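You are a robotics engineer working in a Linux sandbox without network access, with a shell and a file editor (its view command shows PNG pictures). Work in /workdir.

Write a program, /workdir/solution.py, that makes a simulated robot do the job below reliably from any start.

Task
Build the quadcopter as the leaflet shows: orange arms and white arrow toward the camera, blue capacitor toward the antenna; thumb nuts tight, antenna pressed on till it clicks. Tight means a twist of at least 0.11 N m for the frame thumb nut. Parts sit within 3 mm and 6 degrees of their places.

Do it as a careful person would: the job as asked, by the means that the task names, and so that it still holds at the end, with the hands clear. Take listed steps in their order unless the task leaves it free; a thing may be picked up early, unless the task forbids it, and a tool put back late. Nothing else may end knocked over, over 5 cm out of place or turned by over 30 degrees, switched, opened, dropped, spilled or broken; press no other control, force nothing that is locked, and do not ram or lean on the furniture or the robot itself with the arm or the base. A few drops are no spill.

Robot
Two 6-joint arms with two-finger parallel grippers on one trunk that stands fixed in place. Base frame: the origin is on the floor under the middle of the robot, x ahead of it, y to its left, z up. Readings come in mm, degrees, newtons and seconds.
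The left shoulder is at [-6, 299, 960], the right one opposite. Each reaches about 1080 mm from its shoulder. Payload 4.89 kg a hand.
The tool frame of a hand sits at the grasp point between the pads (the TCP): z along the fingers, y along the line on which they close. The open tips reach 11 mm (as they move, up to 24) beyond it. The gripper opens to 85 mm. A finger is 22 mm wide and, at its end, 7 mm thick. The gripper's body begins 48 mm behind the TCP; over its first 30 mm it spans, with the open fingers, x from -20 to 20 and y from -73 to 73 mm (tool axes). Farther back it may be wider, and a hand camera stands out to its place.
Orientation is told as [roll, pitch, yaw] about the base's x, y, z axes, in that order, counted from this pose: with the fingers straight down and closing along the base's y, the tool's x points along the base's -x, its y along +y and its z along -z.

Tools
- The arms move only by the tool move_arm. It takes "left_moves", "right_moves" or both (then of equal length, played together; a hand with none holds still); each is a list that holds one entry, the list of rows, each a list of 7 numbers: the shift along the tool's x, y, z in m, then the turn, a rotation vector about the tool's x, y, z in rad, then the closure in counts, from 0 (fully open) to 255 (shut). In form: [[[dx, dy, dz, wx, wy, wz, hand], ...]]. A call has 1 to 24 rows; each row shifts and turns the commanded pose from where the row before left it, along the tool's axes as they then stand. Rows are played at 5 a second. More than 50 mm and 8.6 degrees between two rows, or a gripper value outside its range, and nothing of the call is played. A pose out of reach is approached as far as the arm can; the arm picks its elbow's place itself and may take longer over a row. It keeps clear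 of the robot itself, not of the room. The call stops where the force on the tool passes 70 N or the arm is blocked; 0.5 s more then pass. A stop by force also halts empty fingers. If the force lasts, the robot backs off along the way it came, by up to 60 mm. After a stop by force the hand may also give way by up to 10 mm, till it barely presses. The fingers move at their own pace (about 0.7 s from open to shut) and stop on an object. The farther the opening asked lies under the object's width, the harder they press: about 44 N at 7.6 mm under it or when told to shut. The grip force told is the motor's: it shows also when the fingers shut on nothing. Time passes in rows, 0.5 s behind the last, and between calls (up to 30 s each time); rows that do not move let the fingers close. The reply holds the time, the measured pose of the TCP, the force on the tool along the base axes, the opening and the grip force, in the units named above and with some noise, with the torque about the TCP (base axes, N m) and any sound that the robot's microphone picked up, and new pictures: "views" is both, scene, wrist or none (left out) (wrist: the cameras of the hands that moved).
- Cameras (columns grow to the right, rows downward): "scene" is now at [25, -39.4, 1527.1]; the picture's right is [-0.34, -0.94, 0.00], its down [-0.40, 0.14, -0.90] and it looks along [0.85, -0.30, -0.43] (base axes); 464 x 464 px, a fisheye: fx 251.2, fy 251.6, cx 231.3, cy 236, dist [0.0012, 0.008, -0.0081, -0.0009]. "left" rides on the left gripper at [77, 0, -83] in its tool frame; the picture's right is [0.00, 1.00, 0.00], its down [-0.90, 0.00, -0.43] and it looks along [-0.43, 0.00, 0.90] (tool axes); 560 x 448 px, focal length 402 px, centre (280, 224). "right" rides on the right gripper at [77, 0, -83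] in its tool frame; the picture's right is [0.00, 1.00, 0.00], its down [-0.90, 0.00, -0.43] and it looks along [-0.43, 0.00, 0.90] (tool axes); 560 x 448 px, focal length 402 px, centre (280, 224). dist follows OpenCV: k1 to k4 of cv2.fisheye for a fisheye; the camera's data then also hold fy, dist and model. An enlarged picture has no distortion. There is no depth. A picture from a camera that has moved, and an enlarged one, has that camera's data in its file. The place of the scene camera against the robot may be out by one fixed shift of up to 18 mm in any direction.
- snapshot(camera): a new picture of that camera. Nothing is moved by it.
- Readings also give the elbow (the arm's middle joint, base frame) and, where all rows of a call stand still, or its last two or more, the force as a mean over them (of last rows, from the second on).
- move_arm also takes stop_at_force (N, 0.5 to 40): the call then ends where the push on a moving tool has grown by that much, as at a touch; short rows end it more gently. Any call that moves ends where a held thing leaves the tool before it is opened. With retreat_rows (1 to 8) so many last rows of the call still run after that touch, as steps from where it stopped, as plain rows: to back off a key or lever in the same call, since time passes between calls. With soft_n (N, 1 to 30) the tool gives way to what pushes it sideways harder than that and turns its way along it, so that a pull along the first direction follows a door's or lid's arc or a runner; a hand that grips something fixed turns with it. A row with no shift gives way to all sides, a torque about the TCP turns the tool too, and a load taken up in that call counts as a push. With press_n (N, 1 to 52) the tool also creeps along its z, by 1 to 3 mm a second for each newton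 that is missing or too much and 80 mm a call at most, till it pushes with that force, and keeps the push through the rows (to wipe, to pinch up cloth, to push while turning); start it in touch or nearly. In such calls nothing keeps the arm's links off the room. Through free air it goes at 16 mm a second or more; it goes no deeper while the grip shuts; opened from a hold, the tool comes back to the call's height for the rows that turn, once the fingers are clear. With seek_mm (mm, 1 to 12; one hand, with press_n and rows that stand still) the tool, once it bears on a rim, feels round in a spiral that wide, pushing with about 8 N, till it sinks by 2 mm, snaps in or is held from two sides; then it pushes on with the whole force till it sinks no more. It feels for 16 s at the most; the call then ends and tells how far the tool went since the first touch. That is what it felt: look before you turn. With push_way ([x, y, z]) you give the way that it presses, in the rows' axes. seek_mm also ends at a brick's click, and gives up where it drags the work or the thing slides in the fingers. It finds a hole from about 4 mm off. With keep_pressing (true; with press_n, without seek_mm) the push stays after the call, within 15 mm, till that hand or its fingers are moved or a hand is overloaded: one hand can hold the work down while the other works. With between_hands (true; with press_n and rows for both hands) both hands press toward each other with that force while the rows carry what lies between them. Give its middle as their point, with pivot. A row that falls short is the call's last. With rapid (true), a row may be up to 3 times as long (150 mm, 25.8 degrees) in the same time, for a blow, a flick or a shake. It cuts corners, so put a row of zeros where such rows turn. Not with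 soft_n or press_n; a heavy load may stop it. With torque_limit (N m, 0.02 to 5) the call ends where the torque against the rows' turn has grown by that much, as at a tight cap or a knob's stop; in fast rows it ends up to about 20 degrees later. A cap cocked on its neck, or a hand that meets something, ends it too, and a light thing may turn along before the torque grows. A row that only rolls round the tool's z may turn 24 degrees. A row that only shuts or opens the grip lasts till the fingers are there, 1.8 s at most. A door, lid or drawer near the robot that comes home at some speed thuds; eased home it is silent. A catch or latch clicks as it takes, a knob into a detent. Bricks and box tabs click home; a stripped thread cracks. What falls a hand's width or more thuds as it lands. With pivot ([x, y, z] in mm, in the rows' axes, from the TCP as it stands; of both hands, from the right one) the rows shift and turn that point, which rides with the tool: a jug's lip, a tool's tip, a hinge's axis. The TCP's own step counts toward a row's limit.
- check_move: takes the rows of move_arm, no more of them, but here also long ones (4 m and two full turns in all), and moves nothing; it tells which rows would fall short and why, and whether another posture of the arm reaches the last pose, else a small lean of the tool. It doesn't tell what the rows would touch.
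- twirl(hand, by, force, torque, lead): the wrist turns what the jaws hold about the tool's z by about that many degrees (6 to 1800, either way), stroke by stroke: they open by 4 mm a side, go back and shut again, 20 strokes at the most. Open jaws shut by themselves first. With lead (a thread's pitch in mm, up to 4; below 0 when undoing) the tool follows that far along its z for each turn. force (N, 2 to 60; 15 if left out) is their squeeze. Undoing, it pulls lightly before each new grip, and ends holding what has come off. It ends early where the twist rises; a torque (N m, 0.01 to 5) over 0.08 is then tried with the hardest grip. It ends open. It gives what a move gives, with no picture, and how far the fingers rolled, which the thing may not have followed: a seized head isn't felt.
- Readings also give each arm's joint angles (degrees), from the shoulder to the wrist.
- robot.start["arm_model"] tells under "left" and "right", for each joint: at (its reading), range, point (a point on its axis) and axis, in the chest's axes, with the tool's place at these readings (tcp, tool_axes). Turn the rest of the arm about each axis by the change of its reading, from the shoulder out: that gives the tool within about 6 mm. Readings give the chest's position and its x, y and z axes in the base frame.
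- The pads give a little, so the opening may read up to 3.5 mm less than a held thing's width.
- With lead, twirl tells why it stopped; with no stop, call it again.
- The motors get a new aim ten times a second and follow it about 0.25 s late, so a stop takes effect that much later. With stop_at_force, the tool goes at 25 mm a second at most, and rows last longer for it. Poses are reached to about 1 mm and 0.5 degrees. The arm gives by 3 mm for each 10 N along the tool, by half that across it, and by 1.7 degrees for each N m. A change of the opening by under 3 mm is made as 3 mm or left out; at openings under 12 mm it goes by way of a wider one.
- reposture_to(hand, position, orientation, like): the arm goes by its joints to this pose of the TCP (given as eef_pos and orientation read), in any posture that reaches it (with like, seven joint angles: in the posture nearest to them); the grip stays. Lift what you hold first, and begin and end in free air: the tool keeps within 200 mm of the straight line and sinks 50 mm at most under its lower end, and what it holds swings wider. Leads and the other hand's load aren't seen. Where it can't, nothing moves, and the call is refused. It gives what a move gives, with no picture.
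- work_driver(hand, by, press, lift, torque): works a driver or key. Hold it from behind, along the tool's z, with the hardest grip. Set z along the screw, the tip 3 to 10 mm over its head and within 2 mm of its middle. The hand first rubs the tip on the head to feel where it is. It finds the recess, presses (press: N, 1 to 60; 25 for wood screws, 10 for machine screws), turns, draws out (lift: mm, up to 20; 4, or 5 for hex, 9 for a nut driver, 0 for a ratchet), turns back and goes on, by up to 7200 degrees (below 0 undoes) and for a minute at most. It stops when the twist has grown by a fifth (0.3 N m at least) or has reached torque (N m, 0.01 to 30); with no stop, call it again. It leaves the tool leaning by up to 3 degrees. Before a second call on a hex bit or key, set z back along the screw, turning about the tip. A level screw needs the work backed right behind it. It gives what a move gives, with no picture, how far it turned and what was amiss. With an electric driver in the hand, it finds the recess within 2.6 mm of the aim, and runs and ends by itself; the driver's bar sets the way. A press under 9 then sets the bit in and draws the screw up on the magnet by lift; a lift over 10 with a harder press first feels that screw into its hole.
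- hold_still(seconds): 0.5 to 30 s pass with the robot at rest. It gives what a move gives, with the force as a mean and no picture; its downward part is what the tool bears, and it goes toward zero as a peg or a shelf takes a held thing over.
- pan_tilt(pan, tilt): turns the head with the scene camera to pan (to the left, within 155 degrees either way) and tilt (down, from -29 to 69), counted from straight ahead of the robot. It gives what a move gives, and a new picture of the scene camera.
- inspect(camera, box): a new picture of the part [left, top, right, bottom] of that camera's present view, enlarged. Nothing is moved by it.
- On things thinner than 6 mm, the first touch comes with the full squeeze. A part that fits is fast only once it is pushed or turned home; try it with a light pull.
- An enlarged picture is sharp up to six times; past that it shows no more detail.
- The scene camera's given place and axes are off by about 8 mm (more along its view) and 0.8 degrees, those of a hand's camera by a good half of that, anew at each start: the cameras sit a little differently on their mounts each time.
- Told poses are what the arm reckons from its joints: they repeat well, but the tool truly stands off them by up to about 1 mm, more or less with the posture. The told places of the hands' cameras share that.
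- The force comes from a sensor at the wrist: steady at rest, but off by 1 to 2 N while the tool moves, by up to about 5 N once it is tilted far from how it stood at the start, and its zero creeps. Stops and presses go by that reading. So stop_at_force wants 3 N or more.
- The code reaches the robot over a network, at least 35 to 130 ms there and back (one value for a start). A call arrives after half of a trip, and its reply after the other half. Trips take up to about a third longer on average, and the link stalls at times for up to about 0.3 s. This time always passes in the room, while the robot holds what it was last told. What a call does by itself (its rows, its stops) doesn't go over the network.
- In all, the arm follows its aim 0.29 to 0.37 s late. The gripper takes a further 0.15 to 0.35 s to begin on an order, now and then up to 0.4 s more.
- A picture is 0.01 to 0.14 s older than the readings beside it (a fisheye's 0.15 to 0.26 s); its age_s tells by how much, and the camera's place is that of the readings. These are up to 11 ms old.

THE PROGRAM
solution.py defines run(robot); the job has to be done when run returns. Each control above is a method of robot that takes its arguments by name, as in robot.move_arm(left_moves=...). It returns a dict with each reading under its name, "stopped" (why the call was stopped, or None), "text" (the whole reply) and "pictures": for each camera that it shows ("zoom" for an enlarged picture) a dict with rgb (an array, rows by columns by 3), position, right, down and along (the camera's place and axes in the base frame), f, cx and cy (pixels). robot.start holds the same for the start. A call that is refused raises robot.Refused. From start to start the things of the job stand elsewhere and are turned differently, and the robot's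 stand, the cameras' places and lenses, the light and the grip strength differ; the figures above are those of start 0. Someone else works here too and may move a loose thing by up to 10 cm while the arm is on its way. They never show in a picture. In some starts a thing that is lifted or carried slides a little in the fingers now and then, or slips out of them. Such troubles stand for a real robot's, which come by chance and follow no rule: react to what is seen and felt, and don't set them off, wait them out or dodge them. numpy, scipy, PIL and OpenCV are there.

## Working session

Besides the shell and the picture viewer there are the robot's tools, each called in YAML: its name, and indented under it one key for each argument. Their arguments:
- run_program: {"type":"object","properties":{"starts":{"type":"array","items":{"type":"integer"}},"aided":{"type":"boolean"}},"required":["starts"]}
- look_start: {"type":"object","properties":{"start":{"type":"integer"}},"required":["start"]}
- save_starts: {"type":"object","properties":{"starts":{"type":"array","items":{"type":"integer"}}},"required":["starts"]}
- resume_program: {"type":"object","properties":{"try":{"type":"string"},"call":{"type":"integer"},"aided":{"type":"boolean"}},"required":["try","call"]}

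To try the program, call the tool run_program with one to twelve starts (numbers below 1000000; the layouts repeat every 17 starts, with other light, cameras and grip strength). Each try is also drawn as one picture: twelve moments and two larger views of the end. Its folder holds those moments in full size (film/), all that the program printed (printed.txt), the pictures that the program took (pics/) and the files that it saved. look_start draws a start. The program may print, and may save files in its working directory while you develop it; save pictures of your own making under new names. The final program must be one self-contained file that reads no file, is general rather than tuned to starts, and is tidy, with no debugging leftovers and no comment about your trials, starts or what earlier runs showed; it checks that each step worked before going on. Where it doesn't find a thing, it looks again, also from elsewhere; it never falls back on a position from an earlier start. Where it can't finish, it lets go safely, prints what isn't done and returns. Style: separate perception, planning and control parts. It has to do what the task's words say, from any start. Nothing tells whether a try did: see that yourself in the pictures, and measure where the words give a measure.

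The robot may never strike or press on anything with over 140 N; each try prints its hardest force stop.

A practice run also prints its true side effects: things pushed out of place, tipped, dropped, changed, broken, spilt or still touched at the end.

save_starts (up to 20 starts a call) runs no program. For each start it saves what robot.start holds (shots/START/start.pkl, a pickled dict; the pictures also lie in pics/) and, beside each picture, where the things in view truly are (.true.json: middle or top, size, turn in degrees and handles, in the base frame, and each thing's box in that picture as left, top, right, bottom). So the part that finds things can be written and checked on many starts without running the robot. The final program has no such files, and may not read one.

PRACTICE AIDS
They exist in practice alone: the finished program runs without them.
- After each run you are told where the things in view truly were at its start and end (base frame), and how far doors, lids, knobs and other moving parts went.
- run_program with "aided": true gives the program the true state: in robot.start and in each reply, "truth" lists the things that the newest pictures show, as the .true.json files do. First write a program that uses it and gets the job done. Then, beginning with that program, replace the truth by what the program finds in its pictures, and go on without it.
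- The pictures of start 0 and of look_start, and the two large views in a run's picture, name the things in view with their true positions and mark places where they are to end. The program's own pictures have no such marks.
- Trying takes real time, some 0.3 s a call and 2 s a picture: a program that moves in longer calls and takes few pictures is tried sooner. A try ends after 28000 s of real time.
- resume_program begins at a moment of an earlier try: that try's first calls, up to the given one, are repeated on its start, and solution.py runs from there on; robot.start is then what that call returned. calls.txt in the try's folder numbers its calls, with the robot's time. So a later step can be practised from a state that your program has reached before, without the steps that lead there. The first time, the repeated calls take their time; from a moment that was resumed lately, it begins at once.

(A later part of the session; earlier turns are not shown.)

```bash
cd /workdir; sed -n 1380,1860p solution.py
```

```text
        """Matches for a part of this kind that shows its key colour at about this pixel: one for each way in which
        it may rest, the best first."""
        found = []
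        for rest in kind.rests:
            key = place(rest, kind.key.centre)
            floor = self.floor(sight.view.on_plane(pixel, TABLE_Z + key[2])) + kind.perch
            spot = shift(*sight.view.on_plane(pixel, floor + key[2]))
            span = 360 // len(kind.turns) if lean(rest) % 180 < 45 else 360
            step = 12 if span > 90 else 0
            poses = [spot @ turn("z", angle) @ shift(*-key) @ rest for angle in range(0, span, step or span)]
            found.append(sight.best_match(kind, poses, np.clip(kind.key.radius, 8, 45), step))
        return sorted(found, key=lambda match: -match.merit * (1 if lean(match.pose) > 45 else 1.25))

    def discover(self, sights, kinds, known):
        """Finds parts of these kinds in what is not yet explained, the clearest first, as far as the kit has them."""
        found, tried = [], {}
        while True:
            wanted = KIT - Counter(part.kind for part in known + found)
            options = {}
            for sight, kind in itertools.product(sights, (kind for kind in kinds if wanted[kind])):
                for patch in sight.patches(kind):
                    if (sight, kind, patch) not in tried:
                        tried[sight, kind, patch] = self.locate(sight, kind, np.array(patch))[0]
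                    if tried[sight, kind, patch].convincing:
                        options[sight, kind, patch] = tried[sight, kind, patch]
            if not options:
                return found
            sight, kind, _ = best = max(options, key=lambda option: options[option].merit)
            part = Part(kind, options[best].pose)
            tried[best] = sight.match(part)
            if tried[best].merit > 0.9 * options[best].merit and tried[best].convincing:
                found.append(part)
                for other in (other for other in sights if other.view.faces(part)):
                    other.claim(part.at(other.match(part, 0 if other is sight else 10).pose))
                tried[best] = Match(part.pose)

    def track_drone(self, sights):
        """Looks for the drone all round its site if it is no longer there."""
        match, sight = max(((sight.match(self.drone(), 5), sight) for sight in sights), key=lambda m: m[0].in_sight)
        if match.in_sight > 0.5 and not match.present:
            poses = [spun(self.site, self.drone_shape.centre, angle) for angle in range(0, 360, 10)]
            match = sight.best_match(self.drone_shape, poses, 120, 10)
            if match.in_sight > 0.5 and match.present:
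                self.site = match.pose

    def track_tray(self, tray, views):
        """Follows a tray whose edges are no longer where they were, and takes the parts in it along."""
        views, others = [view for view in views if view.faces(tray)], self.held + self.loose
        unmoved = fit_body(tray, views, TRAY_BELIEF, (1.5, 1.5), others)
        for offset in TRAY_SHIFTS if views and unmoved.support < GOOD_FIT else ():
            fit = fit_body(tray.at(shift(*offset) @ tray.pose), views, TRAY_BELIEF, (8, 3, 1.5), others)
            if fit.support > GOOD_FIT and fit.length > max(1.35 * unmoved.length, 150):
                for body in [part for part in self.loose if tray.spans(part.centre)] + [tray]:
                    body.pose = fit.pose @ inverse(tray.pose) @ body.pose
                return

    def review(self, views, kinds=tuple(KIT)):
        """Brings the loose parts in line with some views: keeps those that they confirm, drops those that are
        gone and adds new ones of these kinds."""
        for tray in self.trays():
            self.track_tray(tray, views)
        sights = [self.sight(view) for view in views]
        if self.fitted:
            self.track_drone(sights)
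            for sight in sights:
                sight.blank_out(self.drone())
        confirmed, doubtful = self.confirm(sights)
        known = self.fitted + self.held + confirmed
        new = self.discover(sights, [kind for kind in kinds if kind in MOTOR_ARMS], known)
        new += self.discover(sights, [kind for kind in kinds if kind not in MOTOR_ARMS], known + new)
        for part, other in itertools.product(list(new), doubtful):
            if part in new and part.kind is other.kind and part.near(other):
                new[new.index(part)], other.pose = other, part.kind.turned_like(part.pose, other.pose)
        self.loose = [part for part in self.loose if part not in new] + new
        for part in new:
            fit = self.measure(part, [view for view in views if view.faces(part)])
            part.pose = fit.pose if fit.support > ROUGH_FIT else part.pose
            if part not in doubtful and self.is_phantom(part, fit, doubtful):
                self.loose.remove(part)

    def is_phantom(self, part, fit, doubtful):
        """Whether a newly found part is more likely a patch of colour on something else."""
        if self.count()[part.kind] > KIT[part.kind]:
            return fit.support < GOOD_FIT or fit.length < 25 or any(part.near(other) for other in doubtful)
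        return fit.length < 20 and any(part.near(other) for other in self.loose if other is not part)

    def confirm(self, sights):
        """Drops the loose parts whose places are bare; gives those that are there and those that are in doubt."""
        confirmed, doubtful = [], []
        for part in list(self.loose):
            seen = {sight: sight.match(part, 4) for sight in sights if sight.view.faces(part)}
            best = max(seen.values(), key=lambda match: match.in_sight, default=Match(part.pose))
            if best.in_sight > 0.3 and not best.present:
                if best.bare > 0.45 * best.in_sight or self.count()[part.kind] > KIT[part.kind]:
                    self.loose.remove(part)
                else:
                    doubtful.append(part)
                continue
            if best.in_sight > 0.3:
                confirmed.append(part)
            if best.in_sight > 0.8 and distance(best.pose, part.pose) > 2:
                part.pose = best.pose
            for sight, match in seen.items():
                sight.claim(part.at(match.pose))
        return confirmed, doubtful

    # ---- Measuring things by their edges ----

    def resting(self, part):
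        """The part as it would rest on the floor under it, and how firmly to believe in that pose."""
        kind = part.kind
        ups = np.array([(rest @ spin)[2, :3] for rest in kind.rests for spin in kind.turns]) @ part.pose[:3, :3].T
        frame = pose(part.centre, aligning(ups[ups[:, 2].argmax()], UP)) @ shift(*-part.centre) @ part.pose
        foot = place(frame, kind.foot or kind.centre)
        rocking = 2 if kind.foot else 0.1
        firmness = belief((8, 8, 0.2), (0.1, rocking, 5), turn("z", heading(frame)), foot - frame[:3, 3])
        return part.at(raised(frame, self.floor(foot) - place(frame, kind.vertices)[:, 2].min())), firmness

    def measure(self, part, views, guess=None):
        """The fit of a loose part: resting on the floor, unless it fits clearly better in another way."""
        others, body = self.bodies(but=[part]), Part(part.kind, part.pose if guess is None else guess)
        firmness = belief(4, 5, lever=body.centre - body.pose[:3, 3])
        free = fit_body(body, views, firmness, (5, 3, 1.5, 0.8, 0.5), others)
        body, firmness = self.resting(Part(part.kind, free.pose))
        rests = fit_body(body, views, firmness, (2.5, 1.2, 0.6), others)
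        margin = 0.08 if free.support > GOOD_FIT or part.kind.perch or part.kind.foot else 0.2
        shows_more = free.support > GOOD_FIT and free.length > 1.5 * rests.length
        return free if shows_more or free.support > rests.support + margin else rests

    def identify(self, part, views):
        """The fit of a part however it may lie: as it is thought to, unless another pose nearby explains the
        edges and the colours clearly better. Without a pose, the part is looked for anywhere."""
        def allowed(frames):
            centres = place_all(frames, kind.centre[None])[:, 0]
            near = part.pose is None or np.linalg.norm((centres - part.centre)[:, :2], axis=1) < kind.radius + 10
            return near & (lowest_points(kind, frames) > self.floor(centres) - 6)

        def merit(fit):
            return fit.support * fit.length * max(sum(clue.scores(kind, fit.pose[None])[0] for clue in clues), 0)

        kind, clues = part.kind, [Clues(self.sight(view), self.bodies(but=[part])) for view in views]
        fits = [] if part.pose is None else [self.measure(part, views)]
        for guess in likely_poses(kind, clues, allowed):
            if not any(fit.support > GOOD_FIT and kind.alike(guess, fit.pose, 4, 15) for fit in fits):
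                fits.append(self.measure(part, views, guess))
        best = max(fits, key=lambda fit: merit(fit) * (1.1 if fit is fits[0] else 1), default=Fit(None, 0.0, 0.0))
        if kind is not NUT or not fits:
            return best
        reverse = self.measure(part, views, best.pose @ shift(*kind.centre) @ UPSIDE_DOWN @ shift(*-kind.centre))
        collar_first, top_first = sorted((best, reverse), key=lambda fit: views[-1].seen_from(fit.pose)[2])
        if abs(views[-1].seen_from(best.pose)[2]) < END_ON:
            return max(best, reverse, key=merit)
        return collar_first if shows_collar(views, collar_first.pose) else top_first

    def scrutinise(self, views):
        """Reviews the views, then makes sure of the parts that are new and searches for those still missing."""
        known = list(self.loose)
        self.review(views)
        for view in views if self.fitted else ():
            if self.sight(view).match(self.drone()).in_sight > 0.7 and self.measure_drone(view):
                break
        for part in [part for part in self.loose if part not in known]:
            self.loose.remove(part)
            self.admit(part, [view for view in views if view.faces(part)])
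        self.search_missing(views)

    def search_missing(self, views):
        for kind in self.missing().elements():
            self.admit(Part(kind, None), views)

    def admit(self, part, views):
        """Takes the part in among the loose ones if the views clearly show it, and it is none that is known."""
        fit, kind = self.identify(part, views), part.kind
        taken = [other.pose for other in self.of_kind(kind)]
        taken += [self.site @ other.seat for other in self.fitted if other.kind is kind]
        clear = fit.support > FAIR_FIT and fit.length > kind.radius
        if clear and not any(kind.alike(fit.pose, other, 8, 30) for other in taken):
            part.pose = fit.pose
            self.loose.append(part)

    def measure_drone(self, view):
        """Measures where the drone stands, taking it to be level; tells whether it was found."""
        for reaches in ((6, 3, 1.5), (2, 1, 0.5)):
            level = shift(*self.site[:2, 3], TABLE_Z) @ turn("z", heading(self.site))
            fit = fit_body(self.drone().at(level), [view], belief((4, 4, 0.15), (0.05, 0.05, 4)), reaches,
                           self.held + self.loose)
            self.site = fit.pose if fit.support > FAIR_FIT else self.site
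        return fit.support > FAIR_FIT

    def measure_held(self, part, view, exactly):
        """Measures a part in the fingers. If it has slid between them, it is looked for in their plane;
        but one view tells that exactly only of a part that shows much edge."""
        tool, others = view.hand.pose, self.bodies()
        tilt = 0.2 if part.kind.round else 1.5
        fit = fit_body(part, [view], belief((0.7, 0.4, 0.4), (0.5, tilt, 0.5), tool), (1.5, 0.8, 0.5), others)
        if fit.support < GOOD_FIT:
            pads = tool @ shift(z=15)
            firmness = belief((3, 0.4, 3), (0.5, 6, 0.5), tool, pads[:3, 3] - part.pose[:3, 3])
            slides = [pads @ shift(x, 0, z) @ turn("y", angle) @ inverse(pads)
                      for x, z, angle in itertools.product((-4, 0, 4), (0, 4), (-8, 0, 8))]
            slid = max((fit_body(part.at(slide @ part.pose), [view], firmness, (3, 1.5, 0.8, 0.5), others)
                        for slide in slides), key=lambda option: option.support)
            fit = slid if slid.support > fit.support + 0.12 else fit
            if exactly and fit is slid and fit.length < 100:
                raise Trouble(f"the {part.kind.name} has slid in the fingers")
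        if fit.support < FAIR_FIT:
            raise Trouble(f"the {part.kind.name} does not sit in the fingers as it should")
        part.pose = fit.pose

    def measure_together(self, part, view):
        """Measures the drone and the part above it in one view, so that the camera's errors cancel."""
        beliefs = [belief((0.7, 0.7, 0.15), (0.05, 0.05, 0.5)),
                   belief((0.5, 0.3, 0.3), (0.3, 0.1 if part.kind.round else 0.7, 0.3), view.hand.pose)]
        drone, held = fit_bodies([self.drone(), part], [view], beliefs, (1.5, 0.8, 0.5))
        self.site, part.pose = drone.pose, held.pose
        return min(drone.support, held.support)

    def is_seated(self, part, seat, view):
        """Whether the view shows the part all the way down on its pins."""
        beliefs = [belief((1, 1, 0.15), (0.05, 0.05, 1)), belief((1, 1, 2), (0.7, 0.7, 1.5), self.site)]
        drone, fit = fit_bodies([self.drone(), part.at(self.site @ seat)], [view], beliefs, (2.5, 1.2, 0.6))
        self.site, part.pose = drone.pose if drone.support > FAIR_FIT else self.site, fit.pose
        miss = (fit.pose - self.site @ seat)[:3, 3]
        return fit.support > FAIR_FIT and np.linalg.norm(miss[:2]) < 2 and miss[2] < 2.5

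    def out_of_place(self, views):
        """The parts on the outside of the drone that none of the views shows in their places."""
        sights = [self.sight(view) for view in views]
        parts = [part for part in self.fitted if part.kind in (*MOTOR_ARMS, TOP_PLATE, NUT, ANTENNA)]
        return [part for part in parts
                if not any(sight.match(part.at(self.site @ part.seat), 2).key > 0.4 for sight in sights)]

    def calibrate(self, part, views):
        """Fits the camera's mount so that all views agree on where a part rests. The last view is the new one."""
        match = self.sight(views[-1]).match(part, 20)
        if not match.present or len(views) > 1 and distance(match.pose, part.pose) > 12:
            raise Trouble(f"the {part.kind.name} is not where it was")
        if len(views) == 1:
            part.pose = match.pose
        body, firmness = self.resting(part)
        fit = fit_bodies([body], views, [firmness], (6, 3, 1.5, 0.7), self.bodies(but=[part]), calibrate=True)[0]
        part.pose = fit.pose
        return fit.support


# ======================================================================================================
# Planning
# ======================================================================================================

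class Kinematics:
    """One arm as a chain of six joints, the last of which rolls the tool about its z axis."""

    ELBOW, WRIST = 2, 4
    SPAN = 920.0    # from the base to the wrist's centre, at most

    def __init__(self, model, chest):
        self.used = [i for i, (low, high) in enumerate(model["range"]) if high > low]
        self.rest = np.array(model["at"])[self.used]
        self.limits = np.array(model["range"])[self.used] + (4, -4)
        self.limits[self.ELBOW, 0] = 24     # short of the stretched arm
        self.limits[self.WRIST, 1] = 138    # short of the hand meeting the forearm
        self.points = place(chest, np.array(model["point"])[self.used])
        self.axes = unit(np.array(model["axis"])[self.used] @ chest[:3, :3].T)
        self.tool = chest @ pose(model["tcp"], np.array(model["tool_axes"]).T)
        self.base = self.points[0]
        self.wrist = place(inverse(self.tool), self.points[4:5]) * UP
        self.bench_ends = None      # as lines that have the bench on their negative side

    def chain(self, angles):
        """For rows of joint angles: the tool's poses, and each joint's point and axis."""
        frames, points, axes = np.tile(np.eye(4), (len(angles), 1, 1)), [], []
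        for point, axis, change in zip(self.points, self.axes, np.radians(angles - self.rest).T):
            points.append(frames[:, :3, :3] @ point + frames[:, :3, 3])
            axes.append(frames[:, :3, :3] @ axis)
            step = np.tile(np.eye(4), (len(angles), 1, 1))
            step[:, :3, :3] = from_vector(change[:, None] * axis)
            step[:, :3, 3] = point - step[:, :3, :3] @ point
            frames = frames @ step
        return frames @ self.tool, np.stack(points, 1), np.stack(axes, 1)

    def solve(self, targets):
        """The joint angles for each tool pose, and whether the arm reaches it with room to spare."""
        targets = np.asarray(targets).reshape(-1, 4, 4)
        angles = np.tile(self.rest, (len(targets), 1))
        for _ in range(14):
            tools, points, axes = self.chain(angles)
            along = tools[:, None, :3, 2]
            miss = np.c_[targets[:, :3, 3] - tools[:, :3, 3], 300 * (targets[:, :3, 2] - tools[:, :3, 2])]
            effect = np.concatenate([np.cross(axes, tools[:, None, :3, 3] - points), 300 * np.cross(axes, along)], 2)
            step = np.linalg.solve(effect @ effect.transpose(0, 2, 1) + 30 * np.eye(6), effect @ miss[..., None])
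            step = np.degrees(step[..., 0])
            angles += step / np.maximum(np.abs(step).max(1, keepdims=True) / 25, 1)
            angles[:, :5] = np.clip(angles[:, :5], *self.limits[:5].T)
        across = np.cross(tools[:, :3, 0], targets[:, :3, 0])
        roll = np.arctan2((across * axes[:, 5]).sum(1), (tools[:, :3, 0] * targets[:, :3, 0]).sum(1))
        angles[:, 5] = (angles[:, 5] + np.degrees(roll) + 180) % 360 - 180
        reached = (np.linalg.norm(miss, axis=1) < 1) & (np.abs(angles[:, 5]) < self.limits[5, 1])
        outermost = np.hstack([points[:, 3:], place_all(targets, CAMERA_MOUNT[None, :3, 3])])
        return angles, reached & self.clear_of_furniture(outermost).all(1)

    def clear_of_furniture(self, points):
        """Beside the bench stand taller things, so a joint may pass its ends only high up, and not by much."""
        beyond = 0 if self.bench_ends is None else -inset(self.bench_ends, points)
        return beyond < np.interp(points[..., 2] - TABLE_Z, (270, 300), (20, 190))

    def reaches(self, targets):
        return self.solve(targets)[1]

    def may_reach(self, targets):
        """A quick test that lets through all that the arm reaches: is the wrist near enough?"""
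        return np.linalg.norm(place_all(targets, self.wrist)[:, 0] - self.base, axis=1) < self.SPAN

    def route(self, start, goal):
        """Poses along the straight line from start to goal, turning the way that the joints allow."""
        first, last = self.solve([start, goal])[0]
        shares = np.linspace(0, 1, int(np.abs(last - first).max() / 30) + 2)[1:-1, None]
        rotations = self.chain(first + shares * (last - first))[0][:, :3, :3] if len(shares) else []
        positions = start[:3, 3] + shares * (goal[:3, 3] - start[:3, 3])
        return [pose(position, rotation) for position, rotation in zip(positions, rotations)] + [goal]


class Relief:
    """The heights of what stands on the bench, on a grid of 1 mm. Hands and parts come down from above."""

    CORNER = np.array([350.0, -1150.0])
    SIZE = np.array([1100, 1850])

    def __init__(self, bodies):
        self.heights = np.full(self.SIZE, TABLE_Z, np.float32)
        for body in bodies:
            points = place(body.pose, body.shape.skin)
            np.maximum.at(self.heights, self.cells(points), points[:, 2].astype(np.float32))
        self.widened = {}

    def cells(self, points):
        cells = np.clip(np.rint(points[..., :2] - self.CORNER).astype(int), 0, self.SIZE - 1)
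        return cells[..., 0], cells[..., 1]

    def widened_by(self, margin):
        if margin not in self.widened:
            outline = cv2.MORPH_ELLIPSE if margin < 7 else cv2.MORPH_RECT
            self.widened[margin] = cv2.dilate(self.heights, cv2.getStructuringElement(outline, (2 * margin + 1,) * 2))
        return self.widened[margin]

    def height(self, points, margin):
        """The top of whatever lies within the margin of each point, seen from above."""
        return self.widened_by(margin)[self.cells(points)]

    def gap(self, frames, points, margin):
        """For each frame, how far these points of it stay above everything."""
        batches = (place_all(batch, points) for batch in np.array_split(frames, len(frames) // 200 + 1))
        return np.concatenate([(world[..., 2] - self.height(world, margin)).min(1) for world in batches])

    def room(self, points, above):
        """How far each point is, seen from above, from anything that is higher than that."""
        return cv2.distanceTransform(np.uint8(self.widened_by(2) <= above), cv2.DIST_L2, 5)[self.cells(points)]


def is_buried(bench, part, ignoring=()):
    """Whether something broader than a pin lies over the part."""
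    own, cover = (Relief(bodies).widened_by(1) for bodies in ([part], bench.bodies([part, *ignoring, *bench.fixtures])))
    return cv2.erode(np.uint8((own > TABLE_Z) & (cover > own + 1)), np.ones((8, 8), np.uint8)).any()


@lru_cache(maxsize=None)
def hand_skin(width, play):
    """Points on the pads as they close on this width from play mm a side, and on the rest of the hand."""
    pieces = hand_pieces(min(width + 2 * play, FULLY_OPEN), width)
    return (thinned(np.vstack([piece.surface(3.0) for piece in pieces[:2]]), 2.5),
            thinned(np.vstack([piece.surface(12.0) for piece in pieces[2:]]), 12.0))


def swept_hand():
    """Points on the hand with its fingers at any opening."""
    return np.vstack(hand_skin(0, FULLY_OPEN))


GRIP_PLAYS = {5.0: 0.0, 2.5: 1.0}     # how far the pads stand off a part before they close, and the cost of each
RELEASE_PLAY = 2.5
LIFT = 70.0
WRIST_RADIUS = 55
TAKING_SLANT, LEAVING_SLANT = 62, 77
SETTLING = 3.0                        # how far a part that is being righted may sink once it is let go
RELAY_COST = 2.0
MOST_MISSES = 5                       # after so many failed grips a part is dragged to another place first


def slants(tools):
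    """How far the hand leans from straight down."""
    return np.degrees(np.arccos(np.clip(-tools[:, 2, 2], -1, 1)))


def tool_costs(kinematics, relief, tools, width, play, steepest=TAKING_SLANT):
    """What it costs for the hand to come down to each of these poses; infinite where it cannot."""
    pads, rest = hand_skin(width, play)
    costs = np.full(len(tools), np.inf)
    uneven = np.abs(tools[:, 2, 1])     # one pad higher than the other
    free = np.flatnonzero((slants(tools) < steepest) & (uneven < 0.6) & kinematics.may_reach(tools))
    free = free[relief.gap(tools[free], pads[::12], 2) > 0.5]
    gaps = relief.gap(tools[free], pads, 2)
    free, gaps = free[gaps > 0.5], gaps[gaps > 0.5]
    if len(free):
        angles, reached = kinematics.solve(tools[free])
        reached &= kinematics.reaches(shift(z=LIFT) @ tools[free]) & (relief.gap(tools[free], rest, 9) > 2)
        wrist = kinematics.chain(angles)[1][:, 3:5]
        reached &= (wrist[..., 2] - relief.height(wrist, WRIST_RADIUS) > WRIST_RADIUS).all(1)
        strain = (angles[:, 5] / 170) ** 2 * 0.6 + np.maximum(40 - angles[:, kinematics.ELBOW], 0) / 25
        squeeze = np.maximum(1.5 - gaps, 0) + 1.2 * (relief.gap(tools[free], pads, 4) < 0.5)
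        costs[free] = np.where(reached, strain + squeeze + slants(tools[free]) / 24 + 4 * uneven[free], np.inf)
    return costs


def wariness(mishaps, tools):
    """An extra cost for tool poses like those at which things have gone wrong; infinite after several mishaps."""
    scale = np.array([0.63, 0.63, 0.63, 15.0])
    costs = sum(5 * np.exp(-(((tools - mishap)[:, :3] / scale) ** 2).sum((1, 2))) for mishap in mishaps)
    return np.where(costs > 11, np.inf, costs)


@lru_cache(maxsize=None)
def grips_at(kind, number, leaving):
    """The grips with which a part can be taken from, or left on, a bare floor in the rest with this number."""
    usable, poses = set(), kind.rests[number] @ kind.turns
    for grip in kind.all_grips:
        tools = poses @ grip.tool
        tools = tools[(slants(tools) < (LEAVING_SLANT if leaving else TAKING_SLANT)) & (np.abs(tools[:, 2, 1]) < 0.1)]
        points = np.vstack(hand_skin(grip.width, RELEASE_PLAY)) if len(tools) else UP[None]
        if ((tools[:, 2, :3] @ points.T).min(1) + tools[:, 2, 3] + leaving * SETTLING > 0.5).any():
            usable.add(grip)
    return usable


class Stances:
    """For each of some poses of a part and each of some grips: the cheapest way for a hand to stand there,
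    with the part's pose turned so that the grip applies, and the play of the pads."""

    def __init__(self, hand, relief, kind, poses, grip_list, plays, steepest):
        self.grips = grip_list
        turned_poses = np.reshape(poses, (-1, 1, 4, 4)) @ kind.turns
        costs = np.full((len(turned_poses), len(grip_list), len(kind.turns), len(plays)), np.inf)
        for width, (n, (play, extra)) in itertools.product({g.width for g in grip_list}, enumerate(plays.items())):
            chosen = [k for k, grip in enumerate(grip_list) if grip.width == width]
            tools = turned_poses[:, None] @ np.array([grip_list[k].tool for k in chosen])[:, None]
            flat = tools.reshape(-1, 4, 4)
            flat = tool_costs(hand.kinematics, relief, flat, width, play, steepest) + wariness(hand.mishaps, flat)
            costs[..., n][:, chosen] = flat.reshape(tools.shape[:3]) + extra
        costs = costs.reshape(*costs.shape[:2], len(kind.turns) * len(plays))
        turn_index, play_index = np.divmod(costs.argmin(2), len(plays))
        self.costs = costs.min(2)
        self.poses = turned_poses[np.arange(len(turned_poses))[:, None], turn_index]
        self.plays = np.array(list(plays))[play_index]

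    def ranked_grips(self):
        """The grips that can be used at the first pose, the cheapest first."""
        totals = self.costs[0] + [grip.cost for grip in self.grips]
        return [self.grips[k] for k in np.argsort(totals) if np.isfinite(totals[k])]


@dataclass
class Transfer:
    """One hand brings a part from start to goal without letting go. The grip applies to both poses."""
    cost: float
    hand: object
    part: Part
    grip: Grip
    play: float
    start: np.ndarray
    goal: np.ndarray
    final: bool = False     # whether the goal is the part's seat


@dataclass
class Drag:
    """One hand presses its shut fingertips on a part that it cannot grip, and draws it along the bench."""
    cost: float
    hand: object
    part: Part
    tool: np.ndarray
    way: np.ndarray
```

```bash
cd /workdir; sed -n 1860,2330p solution.py
```

```text
class Planner:
    """Plans the moves of one part, among the other things as they now lie. A thorough plan tries all grips."""

    def __init__(self, bench, part, thorough=False, ignoring=()):
        self.bench, self.part, self.kind, self.thorough = bench, part, part.kind, thorough
        part.pose = part.kind.squared(part.pose)
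        self.relief, self.own = Relief(bench.bodies(but=[part, *ignoring])), Relief([part])
        self.stuck = is_buried(bench, part, ignoring) or part.misses >= MOST_MISSES
        self.usable = {}

    def usable_grips(self, hand):
        """The grips with which the hand can take the part as it lies, the cheapest first."""
        if hand not in self.usable:
            grip_list = self.kind.all_grips if self.thorough else self.kind.grips
            self.usable[hand] = self.taking(hand, self.part.pose, grip_list).ranked_grips()
        return self.usable[hand]

    def taking(self, hand, poses, grip_list):
        return Stances(hand, self.relief, self.kind, poses, grip_list, GRIP_PLAYS, TAKING_SLANT)

    def leaving(self, hand, poses, grip_list):
        return Stances(hand, self.relief, self.kind, poses, grip_list, {RELEASE_PLAY: 0.0}, LEAVING_SLANT)

    def transfer(self, hand, taking, leaving, extra=0.0):
        """The cheapest transfer to any of the poses of leaving, each of which may have an extra cost."""
        totals = taking.costs + leaving.costs + [grip.cost for grip in taking.grips] + np.reshape(extra, (-1, 1))
        if self.stuck or not np.isfinite(totals).any():
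            return None
        i, k = np.unravel_index(totals.argmin(), totals.shape)
        return Transfer(totals[i, k], hand, self.part, taking.grips[k], taking.plays[0, k], taking.poses[0, k],
                        leaving.poses[i, k])

    def direct(self, hand, goal, grip_list):
        return self.transfer(hand, self.taking(hand, self.part.pose, grip_list), self.leaving(hand, goal, grip_list))

    def free_spots(self, hands, rest):
        """Places where the part can rest in this way on a flat floor, away from the drone and within easy reach
        of these hands, the best first. Each is a set of poses with different headings, with a cost."""
        others = self.bench.bodies(but=[self.part]) + [Body(FINISHED_DRONE, self.bench.site)]
        relief = Relief(others)
        grid = np.mgrid[500:1100:15, -800:400:15].reshape(2, -1).T.astype(float)
        reach = np.max([np.linalg.norm(grid - hand.kinematics.base[:2], axis=1) for hand in hands], axis=0)
        room = np.minimum(relief.room(grid, TABLE_Z + TRAY_FLOOR + 1), inset(self.bench.outline, grid) - 15)
        costs = (np.maximum(reach - 800, 0) / 60 + np.linalg.norm(grid - self.part.centre[:2], axis=1) / 400
                 + np.maximum(35 - room, 0) / 20 + np.maximum(110 - inset(self.bench.outline, grid), 0) / 50)
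        spins = ROUND if not self.kind.round else ROUND[::2] if 45 < lean(rest) < 135 else ROUND[:1]
        headings = np.array(spins) @ shift(*-place(rest, self.kind.centre)[:2]) @ rest
        for k in (k for k in np.argsort(costs) if room[k] > 10):
            floor = self.bench.floor(grid[k])
            poses = shift(*grid[k], floor) @ headings
            points = place_all(poses, self.kind.rough_skin)
            free = (relief.height(points, 6).max(1) < floor + 1) & (inset(self.bench.outline, points).min(1) > 15)
            if free.any():
                yield poses[free], costs[k]

    def resting_place(self, hand, grip):
        """A free spot for the part, which the hand already holds with this grip."""
        for rest in self.kind.rests:
            for poses, _ in itertools.islice(self.free_spots([hand], rest), 100):
                leaving = self.leaving(hand, raised(poses, SETTLING), [grip])
                if np.isfinite(leaving.costs).any():
                    return leaving.poses[leaving.costs.argmin(), 0]
        return None

    def aside(self, hand, number, helpers=(), onward=lambda poses: 0.0):
        """The cheapest transfer to a free spot, where the part is left in the rest with this number, or as it now
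        lies if the number is None. Onward gives the cost of going on from poses there."""
        rest = self.kind.grounded(self.part.pose) if number is None else self.kind.rests[number]
        grip_list = [] if self.stuck else self.usable_grips(hand)
        if self.thorough and number is not None:
            grip_list = [grip for grip in grip_list if grip in grips_at(self.kind, number, True)]
        if not grip_list:
            return None
        taking, found = self.taking(hand, self.part.pose, grip_list[:10]), []
        for poses, cost in itertools.islice(self.free_spots([hand, *helpers], rest), 60):
            leaving = self.leaving(hand, raised(poses, SETTLING * self.thorough), taking.grips)
            if np.isfinite(leaving.costs).any():
                found.append(self.transfer(hand, taking, leaving, cost + onward(poses)))
            if sum(map(bool, found)) >= (4 if self.thorough else 8):
                break
        return cheapest(found)

    def relay(self, fitter, helper, number, grip_list, extra=0.0):
        """The cheapest transfer to a spot where the fitting hand can take the part with one of these grips."""
        def onward(poses):
            return (self.taking(fitter, poses, grip_list).costs + extra).min(1) + RELAY_COST

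        return cheapest([self.aside(fitter, number, (), onward), self.aside(helper, number, [fitter], onward)])

    def righting(self, fitter, helper):
        """The cheapest transfer that lays a fallen part so that it can be turned toward upright from there."""
        levels = [round(lean(rest) / 90) for rest in self.kind.rests]
        for level in (1, 2):
            nearer = [grips_at(self.kind, n, True) for n in range(len(levels)) if levels[n] == level - 1]
            found = []
            for number in (n for n in range(len(levels)) if levels[n] == level):
                shared = grips_at(self.kind, number, False) & set().union(*nearer)
                shared = sorted((grip for grip in self.kind.all_grips if grip in shared), key=lambda grip: grip.cost)
                found.append(shared and self.relay(fitter, helper, number, shared[:12]))
            if any(found):
                return cheapest(found)
        return None

    def toward(self, fitter, helper, goal):
        """The next transfer on the part's way to its seat: straight there, to a spot where the fitting hand can
        get a better grip on it, or, if it has fallen, to a spot where it can be righted."""
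        fitting = [grip for grip in self.kind.grips if grip.fits]
        direct = self.direct(fitter, goal, fitting)
        seat_grips = self.leaving(fitter, goal, fitting).ranked_grips()[:10]
        if direct:
            direct.final = True
        if not seat_grips or direct and direct.cost < RELAY_COST + 1.5:
            return direct
        seating = self.leaving(fitter, goal, seat_grips).costs + [grip.cost for grip in seat_grips]
        transfer = cheapest([direct, self.relay(fitter, helper, 0, seat_grips, seating)])
        if transfer or not self.thorough or lean(self.kind.turned_like(self.part.pose, np.eye(4))) < 20:
            return transfer
        return self.righting(fitter, helper)

    def pressing(self, hand):
        """Tool poses that set the shut fingertips on top of the part, with their costs, the cheapest first."""
        turns = np.array([spin @ turn("y", tilt) @ FINGERS_DOWN for spin in ROUND[::2] for tilt in (0, 20, -20, 40)])
        spots = thinned(place(self.part.pose, self.kind.rough_skin) * (1, 1, 0), 6.0)
        tools = np.vstack([shift(*spot) @ turns @ shift(z=-fingertip(0)) for spot in spots])
        tools[:, 2, 3] -= self.own.gap(tools, hand_skin(0, 0)[0], 0)
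        tips = place_all(tools, fingertip(0) * UP[None])[:, 0]
        costs = tool_costs(hand.kinematics, self.relief, raised(tools, 1), 0, 0) + wariness(hand.mishaps, tools)
        costs += np.linalg.norm((tips - self.part.centre)[:, :2], axis=1) / 15 + (tips[:, 2] - TABLE_Z) / 10
        costs += np.maximum(tips[:, 2] - self.own.height(tips, 0), 0) / 2
        best = np.argsort(costs)[:30]
        return tools[best], costs[best]

    def drag(self, hand):
        """The cheapest drag that brings the part to a freer place without catching on anything."""
        points, options = place(self.part.pose, thinned(self.kind.skin, 2.0)), []
        tools, costs = self.pressing(hand)
        for way in (length * spin[:3, 0] for spin in ROUND for length in (15, 30, 45)):
            path = points + np.linspace(0, 1, 6)[:, None, None] * way
            caught = (self.relief.height(path, 0) > path[..., 2] + 1.5).mean(1)
            crowded = np.mean([self.relief.height(path[-1], margin) > TABLE_Z + TRAY_FLOOR + 1 for margin in (4, 15)])
            if caught.max() < caught[0] + 0.02 and inset(self.bench.outline, path[-1]).min() > 20:
                passing = [tool_costs(hand.kinematics, self.relief, shift(*way * share + UP) @ tools, 0, 0)
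                           for share in (0.5, 1)]
                totals = costs + np.max(passing, 0) + 20 * (crowded + 3 * caught[-1]) + np.linalg.norm(way) / 60
                options.append(Drag(totals.min(), hand, self.part, tools[totals.argmin()], way))
        return cheapest(option for option in options if np.isfinite(option.cost))


def cheapest(moves):
    return min(filter(None, moves), key=lambda move: move.cost, default=None)


def clearing(bench, hands, parts):
    """The cheapest move that takes one of these parts to a free spot: upright if it can, else in another rest or as
    it lies, else by dragging it."""
    def any_of(planners, numbers):
        return cheapest(planner.aside(hand, number) for planner in planners for hand in hands
                        for number in [*range(len(planner.kind.rests)), None][numbers])

    plain, thorough = ([Planner(bench, part, option) for part in parts] for option in (False, True))
    return (any_of(plain, np.s_[:1]) or any_of(thorough, np.s_[:1]) or any_of(thorough, np.s_[1:-1])
            or any_of(thorough, np.s_[-1:]) or cheapest(planner.drag(hand) for planner in plain for hand in hands))


def on_site(bench):
    """The loose parts that lie where the finished drone needs the room."""
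    relief = Relief([Body(FINISHED_DRONE, bench.site)])
    return [part for part in bench.loose if part.kind is not BOTTOM_PLATE
            and relief.height(place(part.pose, part.kind.rough_skin), 6).max() > TABLE_Z + 1]


def next_move(bench, fitter, helper, kind, seat):
    """The next move on the way to fitting a part of this kind; what is in the way is moved first."""
    goal, strays, hands = bench.site @ seat, on_site(bench), (fitter, helper)
    parts = [part for part in strays if part.kind is kind] or bench.of_kind(kind)
    move = clearing(bench, hands, [part for part in strays if part not in parts])
    for thorough, margin in ((False, 170), (True, 60)):
        move = move or cheapest(Planner(bench, part, thorough).toward(fitter, helper, goal) for part in parts)
        for part, other in itertools.product(parts, bench.loose):
            if not move and other is not part and (part.near(other, margin) or part.at(goal).near(other, margin)):
                if Planner(bench, part, thorough, [other]).toward(fitter, helper, goal):
                    move = clearing(bench, hands, [other])
    return move or clearing(bench, hands, parts)


def building_sites(bench, plate, kinematics):
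    """Poses for the bottom plate at which the whole drone has room and is in easy reach, the best first."""
    outline = thinned(FINISHED_DRONE.rough_skin * (1, 1, 0), 12.0)
    seats = np.array([seat[:3, 3] for _, seat in LEAFLET_STEPS])
    grid = np.mgrid[600:1000:10, -450:0:10].reshape(2, -1).T
    poses = np.array([plate.pose] + [shift(x, y, TABLE_Z) @ spin for x, y in grid for spin in ROUND])
    reach = np.linalg.norm(place_all(poses, seats)[..., :2] - kinematics.base[:2], axis=2).max(1)
    fixed, loose = Relief(bench.fixtures), Relief([part for part in bench.loose if part is not plate])
    room, blocked = np.zeros((2, len(poses)))
    for batch in np.array_split(np.arange(len(poses)), 20):
        points = place_all(poses[batch], outline)
        room[batch] = np.minimum(fixed.room(points, TABLE_Z + 1), inset(bench.outline, points)).min(1)
        blocked[batch] = loose.room(points, TABLE_Z + 1).min(1)
    costs = np.maximum(reach - 740, 0) / 40 + np.maximum(30 - room, 0) / 6 + np.clip(25 - blocked, 0, 20) / 6
    costs += np.abs((heading(poses) - heading(plate.pose) + 180) % 360 - 180) / 180
    costs[0] += -1.0 if lean(plate.pose) < 2.5 else np.inf
    return [poses[k] for k in np.argsort(costs) if room[k] > 6]


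def rises(relief, tools, points, lowest=TABLE_Z):
    """How far each tool pose has to be raised for these points of the tool to be well clear of everything."""
    world = place_all(np.asarray(tools), points)
    return np.maximum((np.maximum(relief.height(world, 20) + 14, lowest) - world[..., 2]).max(1), 0)


def crossing(kinematics, relief, start, goal, points, lowest):
    """Waypoints that take these points of the tool straight up, across and straight down, with a rest at each
    corner so that it is not cut."""
    route, poses = [start, *kinematics.route(start, goal)], [start]
    for a, b in zip(route, route[1:]):
        count = int(max(distance(a, b) / 36, angle_between(a, b) / 7.9)) + 1
        poses += [blend(a, b, (k + 1) / count) for k in range(count)]
    levels = np.array([frame[2, 3] for frame in poses])
    lifts = rises(relief, poses, points, lowest)
    heights = np.maximum(ndimage.maximum_filter1d((levels + lifts) * (lifts > 0), 3), levels)
    heights = np.minimum(np.maximum.accumulate(heights), np.maximum.accumulate(heights[::-1])[::-1])
    poses = [raised(frame, lift) for frame, lift in zip(poses, heights - levels)]
    return poses[:1] * 2 * bool(lifts[:2].any()) + poses[1:] + [poses[-1], goal] * bool(lifts[-2:].any())


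def vantage(kinematics, relief, tool, points, aside=0.0):
    """A clear pose at or over this one; if the arm can, so far to one side that it sees from another angle."""
    options = [tool @ shift(y=y) for y in (aside, -aside, 0)]
    lifts = rises(relief, options, points)
    options = [raised(option, lift) for option, lift in zip(options, lifts)]
    return options[int(np.argmin(lifts + (0, 0, 40) + 1000 * ~kinematics.reaches(options)))]


def viewpoint(kinematics, relief, target, span, yaw, tilt):
    """A tool pose from which the camera looks at the target over this span, tilted from straight down.
    The hand leans toward its shoulder as far as it must to get there; None if it cannot."""
    outward = unit((target - kinematics.base) * (1, 1, 0))
    camera = turn("z", yaw) @ turn("y", CAMERA_TILT - tilt) @ FINGERS_DOWN @ pose(rotation=CAMERA_MOUNT[:3, :3])
    tools = [pose(target, from_vector(np.radians(angle) * np.cross(outward, UP))) @ camera @ shift(z=-span)
             @ inverse(CAMERA_MOUNT) for angle in (0, 8, 16, 24, 32)]
    usable = kinematics.reaches(tools) & (rises(relief, tools, swept_hand()) == 0)
    return tools[int(usable.argmax())] if usable.any() else None


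# ======================================================================================================
# Control
# ======================================================================================================

MAX_ROWS = 24
SHUT = 255
STILL = np.eye(4)
PAD_OVERLAP = 1.0   # so that no edge of a held part is looked for where it touches the pads


@dataclass
class Load:
    """A part in a hand."""
    part: Part
    grip: Grip
    in_hand: np.ndarray     # the part's pose in the tool frame

    def tool_for(self, part_pose):
        return part_pose @ inverse(self.in_hand)


class Hand:
    """One arm with its gripper and its camera."""

    def __init__(self, robot, side):
        self.robot, self.side = robot, side
        chest = pose(robot.start["chest position"], np.array(robot.start["chest axes"]).T)
        self.kinematics = Kinematics(robot.start["arm_model"][side], chest)
        self.eye = Eye()
        self.offset = np.zeros(3)   # of the tool as the camera's data tell it, from the tool's own reading
        self.load = None
        self.mishaps = []           # tool poses at which a move has gone wrong
        self.closure = 0
        self.read(robot.start)
        self.aim = self.pose

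    def read(self, reply):
        rotation = Rotation.from_euler("xyz", reply[f"{self.side}_orientation"], degrees=True).as_matrix()
        self.pose = pose(self.offset + reply[f"{self.side}_eef_pos"], rotation) @ FINGERS_DOWN
        self.opening = reply[f"{self.side}_gripper_width"]
        self.force = np.array(reply[f"{self.side}_force"])
        self.twist = reply[f"{self.side}_wrist_torque"][2]
        self.roll = reply[f"{self.side}_joint angles"][-1]
        self.heard = reply.get("heard") or ""
        return reply

    # ---- Moving ----

    def row(self, step):
        return [*map(float, step[:3, 3] / 1000), *map(float, to_vector(step)), self.closure]

    def rows_rolling_to(self, roll):
        count = int(abs(roll - self.roll) / 23.5) + 1
        return [self.row(turn("z", (roll - self.roll) / count))] * count

    def play(self, rows, **options):
        """Plays the rows; tells why they were cut short, or None."""
        for first in range(0, len(rows), MAX_ROWS):
            moves = {f"{self.side}_moves": [rows[first:first + MAX_ROWS]]}
            reply = self.read(self.robot.move_arm(**moves, **options))
            if reply["stopped"]:
                self.aim = self.pose
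                return reply["stopped"]
        return None

    def follow(self, waypoints, stride=45.0, pause=0, **options):
        """Moves through the poses in rows no longer than stride; tells why it stopped, or None."""
        rows, previous = [], self.aim
        for waypoint in waypoints:
            count = int(max(distance(previous, waypoint) / stride, angle_between(previous, waypoint) / 8)) + 1
            poses = [blend(previous, waypoint, k / count) for k in range(count + 1)]
            rows += [self.row(inverse(a) @ b) for a, b in zip(poses, poses[1:])]
            previous = waypoint
        self.aim = previous
        return self.play(rows + [self.row(STILL)] * pause, **options)

    def on_target(self):
        return distance(self.aim, self.pose) < 4 and angle_between(self.aim, self.pose) < 2

    def move(self, waypoints, stride=45.0):
        """Moves through free air and comes to rest. The next move makes up for most of what this one missed."""
        stopped = self.follow(waypoints, stride, pause=2)
        if not stopped and not self.on_target():
            self.wait()
        if not stopped and not self.on_target():
            self.aim = self.pose
            stopped = self.follow(waypoints[-1:], stride, pause=2)
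        if stopped or not self.on_target():
            self.aim = self.pose
            raise Trouble(f"the {self.side} arm did not get there ({stopped or 'out of reach'})")
        self.aim = blend(self.aim, self.pose, 0.6)

    def line_up(self, goal, point, tolerance=0.45):
        """Comes down to the goal again and again, till this point of the tool stands right above its place.
        The joints stick too much for small sideways steps."""
        for _ in range(6):
            self.move([raised(goal, 2), goal])
            miss = (place(self.pose, point) - place(goal, point))[:2]
            if np.linalg.norm(miss) < tolerance:
                break

    def feel(self, goal, stride, force):
        """Moves toward the goal till something is touched; tells whether something was."""
        stopped = self.follow([goal], stride, stop_at_force=force)
        self.check_load()
        return stopped is not None

    def wait(self, seconds=0.5):
        self.read(self.robot.hold_still(seconds=seconds))

    # ---- Gripping ----

    def aim_fingers(self, opening):
        self.closure = int(np.clip(round(SHUT * (1 - opening / FULLY_OPEN)), 0, SHUT))

    def set_opening(self, opening):
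        self.aim_fingers(opening)
        self.play([self.row(STILL)])

    def grips(self, width):
        """Whether the fingers have stopped on something about this wide."""
        return self.closure == SHUT and abs(self.opening - width) < 3.5

    def check_load(self):
        if self.load and not self.grips(self.load.grip.width):
            raise Trouble(f"the {self.load.part.kind.name} has left the fingers")

    def note_load(self):
        """Takes over a new measurement of the held part."""
        self.load.in_hand = inverse(self.pose) @ self.load.part.pose

    def skin(self):
        """Points on the hand and on what it holds, in the tool frame."""
        if not self.load:
            return swept_hand()
        held = place(self.load.in_hand, self.load.part.kind.rough_skin)
        return np.vstack([*hand_skin(self.load.grip.width, 0), held])

    # ---- Taking pictures ----

    def view_from(self, picture):
        """Makes a view of the picture, and brings the tool's pose in line with the camera's told place."""
        view = View(picture, self.eye, None)
        gap = view.told[:3, 3] - (self.pose @ CAMERA_MOUNT)[:3, 3]
        self.offset, self.pose, self.aim = self.offset + gap, shift(*gap) @ self.pose, shift(*gap) @ self.aim
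        view.hand = Body(Shape(hand_pieces(self.opening - PAD_OVERLAP * bool(self.load))[:4]), self.pose)
        if self.load:
            self.load.part.pose = self.pose @ self.load.in_hand
        return view

    def wide_view(self):
        return self.view_from(self.robot.snapshot(camera=self.side)["pictures"][self.side])

    def close_view(self, points=(), border=20):
        """An enlarged picture of the part of the camera's view that holds these points and the load."""
        held = place(self.pose @ self.load.in_hand, self.load.part.kind.vertices) if self.load else []
        local = place(inverse(self.pose @ CAMERA_MOUNT @ self.eye.error), [*points, *held])
        pixels = np.clip(PICTURE / 2 + FOCAL * local[:, :2] / np.maximum(local[:, 2:], 1), 0, PICTURE)
        low, high = pixels.min(0) - border, pixels.max(0) + border
        size = PICTURE * np.clip(((high - low) / PICTURE).max(), 0.2, 1.0)
        corner = np.clip((low + high - size) / 2, 0, PICTURE - size)
        window = [int(round(value)) for value in (*corner, *(corner + size))]
        return self.view_from(self.robot.inspect(camera=self.side, box=window)["pictures"]["zoom"])


PARKED = {"left": shift(500, 420, 1020) @ FINGERS_DOWN, "right": shift(500, -520, 1020) @ FINGERS_DOWN}


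class Arms:
    """Both hands, which take turns over the bench."""

    def __init__(self, robot, bench):
        self.bench = bench
        self.hands = self.left, self.right = Hand(robot, "left"), Hand(robot, "right")

    def relief(self):
        return Relief(self.bench.bodies())

    def cross(self, hand, goal, relief):
        lowest, stride = (TABLE_Z + 35, 20) if hand.load else (TABLE_Z + 88, 45)
        hand.move(crossing(hand.kinematics, relief, hand.aim, goal, hand.skin(), lowest), stride)
        hand.check_load()

    def park(self, hand, relief):
        if distance(hand.pose, PARKED[hand.side]) > 10:
            self.cross(hand, PARKED[hand.side], relief)

    def travel(self, hand, goal, aside=0.0):
        """Brings the hand to a clear pose at or over the goal, with the other hand out of the way."""
        relief = self.relief()
        self.park(self.left if hand is self.right else self.right, relief)
        self.cross(hand, vantage(hand.kinematics, relief, goal, hand.skin(), aside), relief)


SWEEP = {"left": [(730, 210), (940, 210), (940, 10), (730, 10)],
         "right": [(730, -220), (940, -220), (940, -440), (730, -440), (730, -660), (940, -660)]}
SWEEP_YAWS = (0, 50, -50)
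STUDY_YAWS = (65, 0, -65)
CALIBRATION_VIEWS = [(230, 0, 25), (220, 25, 20), (200, 60, 25), (200, 105, 20), (350, 20, 5), (300, -25, 40),
                     (185, -60, 25), (200, -105, 20)]     # span, yaw, tilt


class Scout:
    """Takes the hands' cameras to where they see what is needed."""

    def __init__(self, arms):
        self.arms, self.bench = arms, arms.bench
        self.yaws = itertools.cycle(SWEEP_YAWS)

    def aim_camera(self, hand, target, span, yaw, tilt):
        """Tells whether the hand could get to such a view of the target."""
        tool = viewpoint(hand.kinematics, self.arms.relief(), np.asarray(target, float), span, yaw, tilt)
        if tool is not None:
            self.arms.travel(hand, tool)
        return tool is not None

    def sweep(self):
        """Views of the whole bench, each time from another direction."""
        yaw, views = next(self.yaws), []
        for hand in self.arms.hands:
            hand.set_opening(FULLY_OPEN)
            for spot in SWEEP[hand.side]:
                if any(self.aim_camera(hand, (*spot, TABLE_Z), 410, angle, 10) for angle in (yaw, 0)):
                    views.append(hand.wide_view())
        return views
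```

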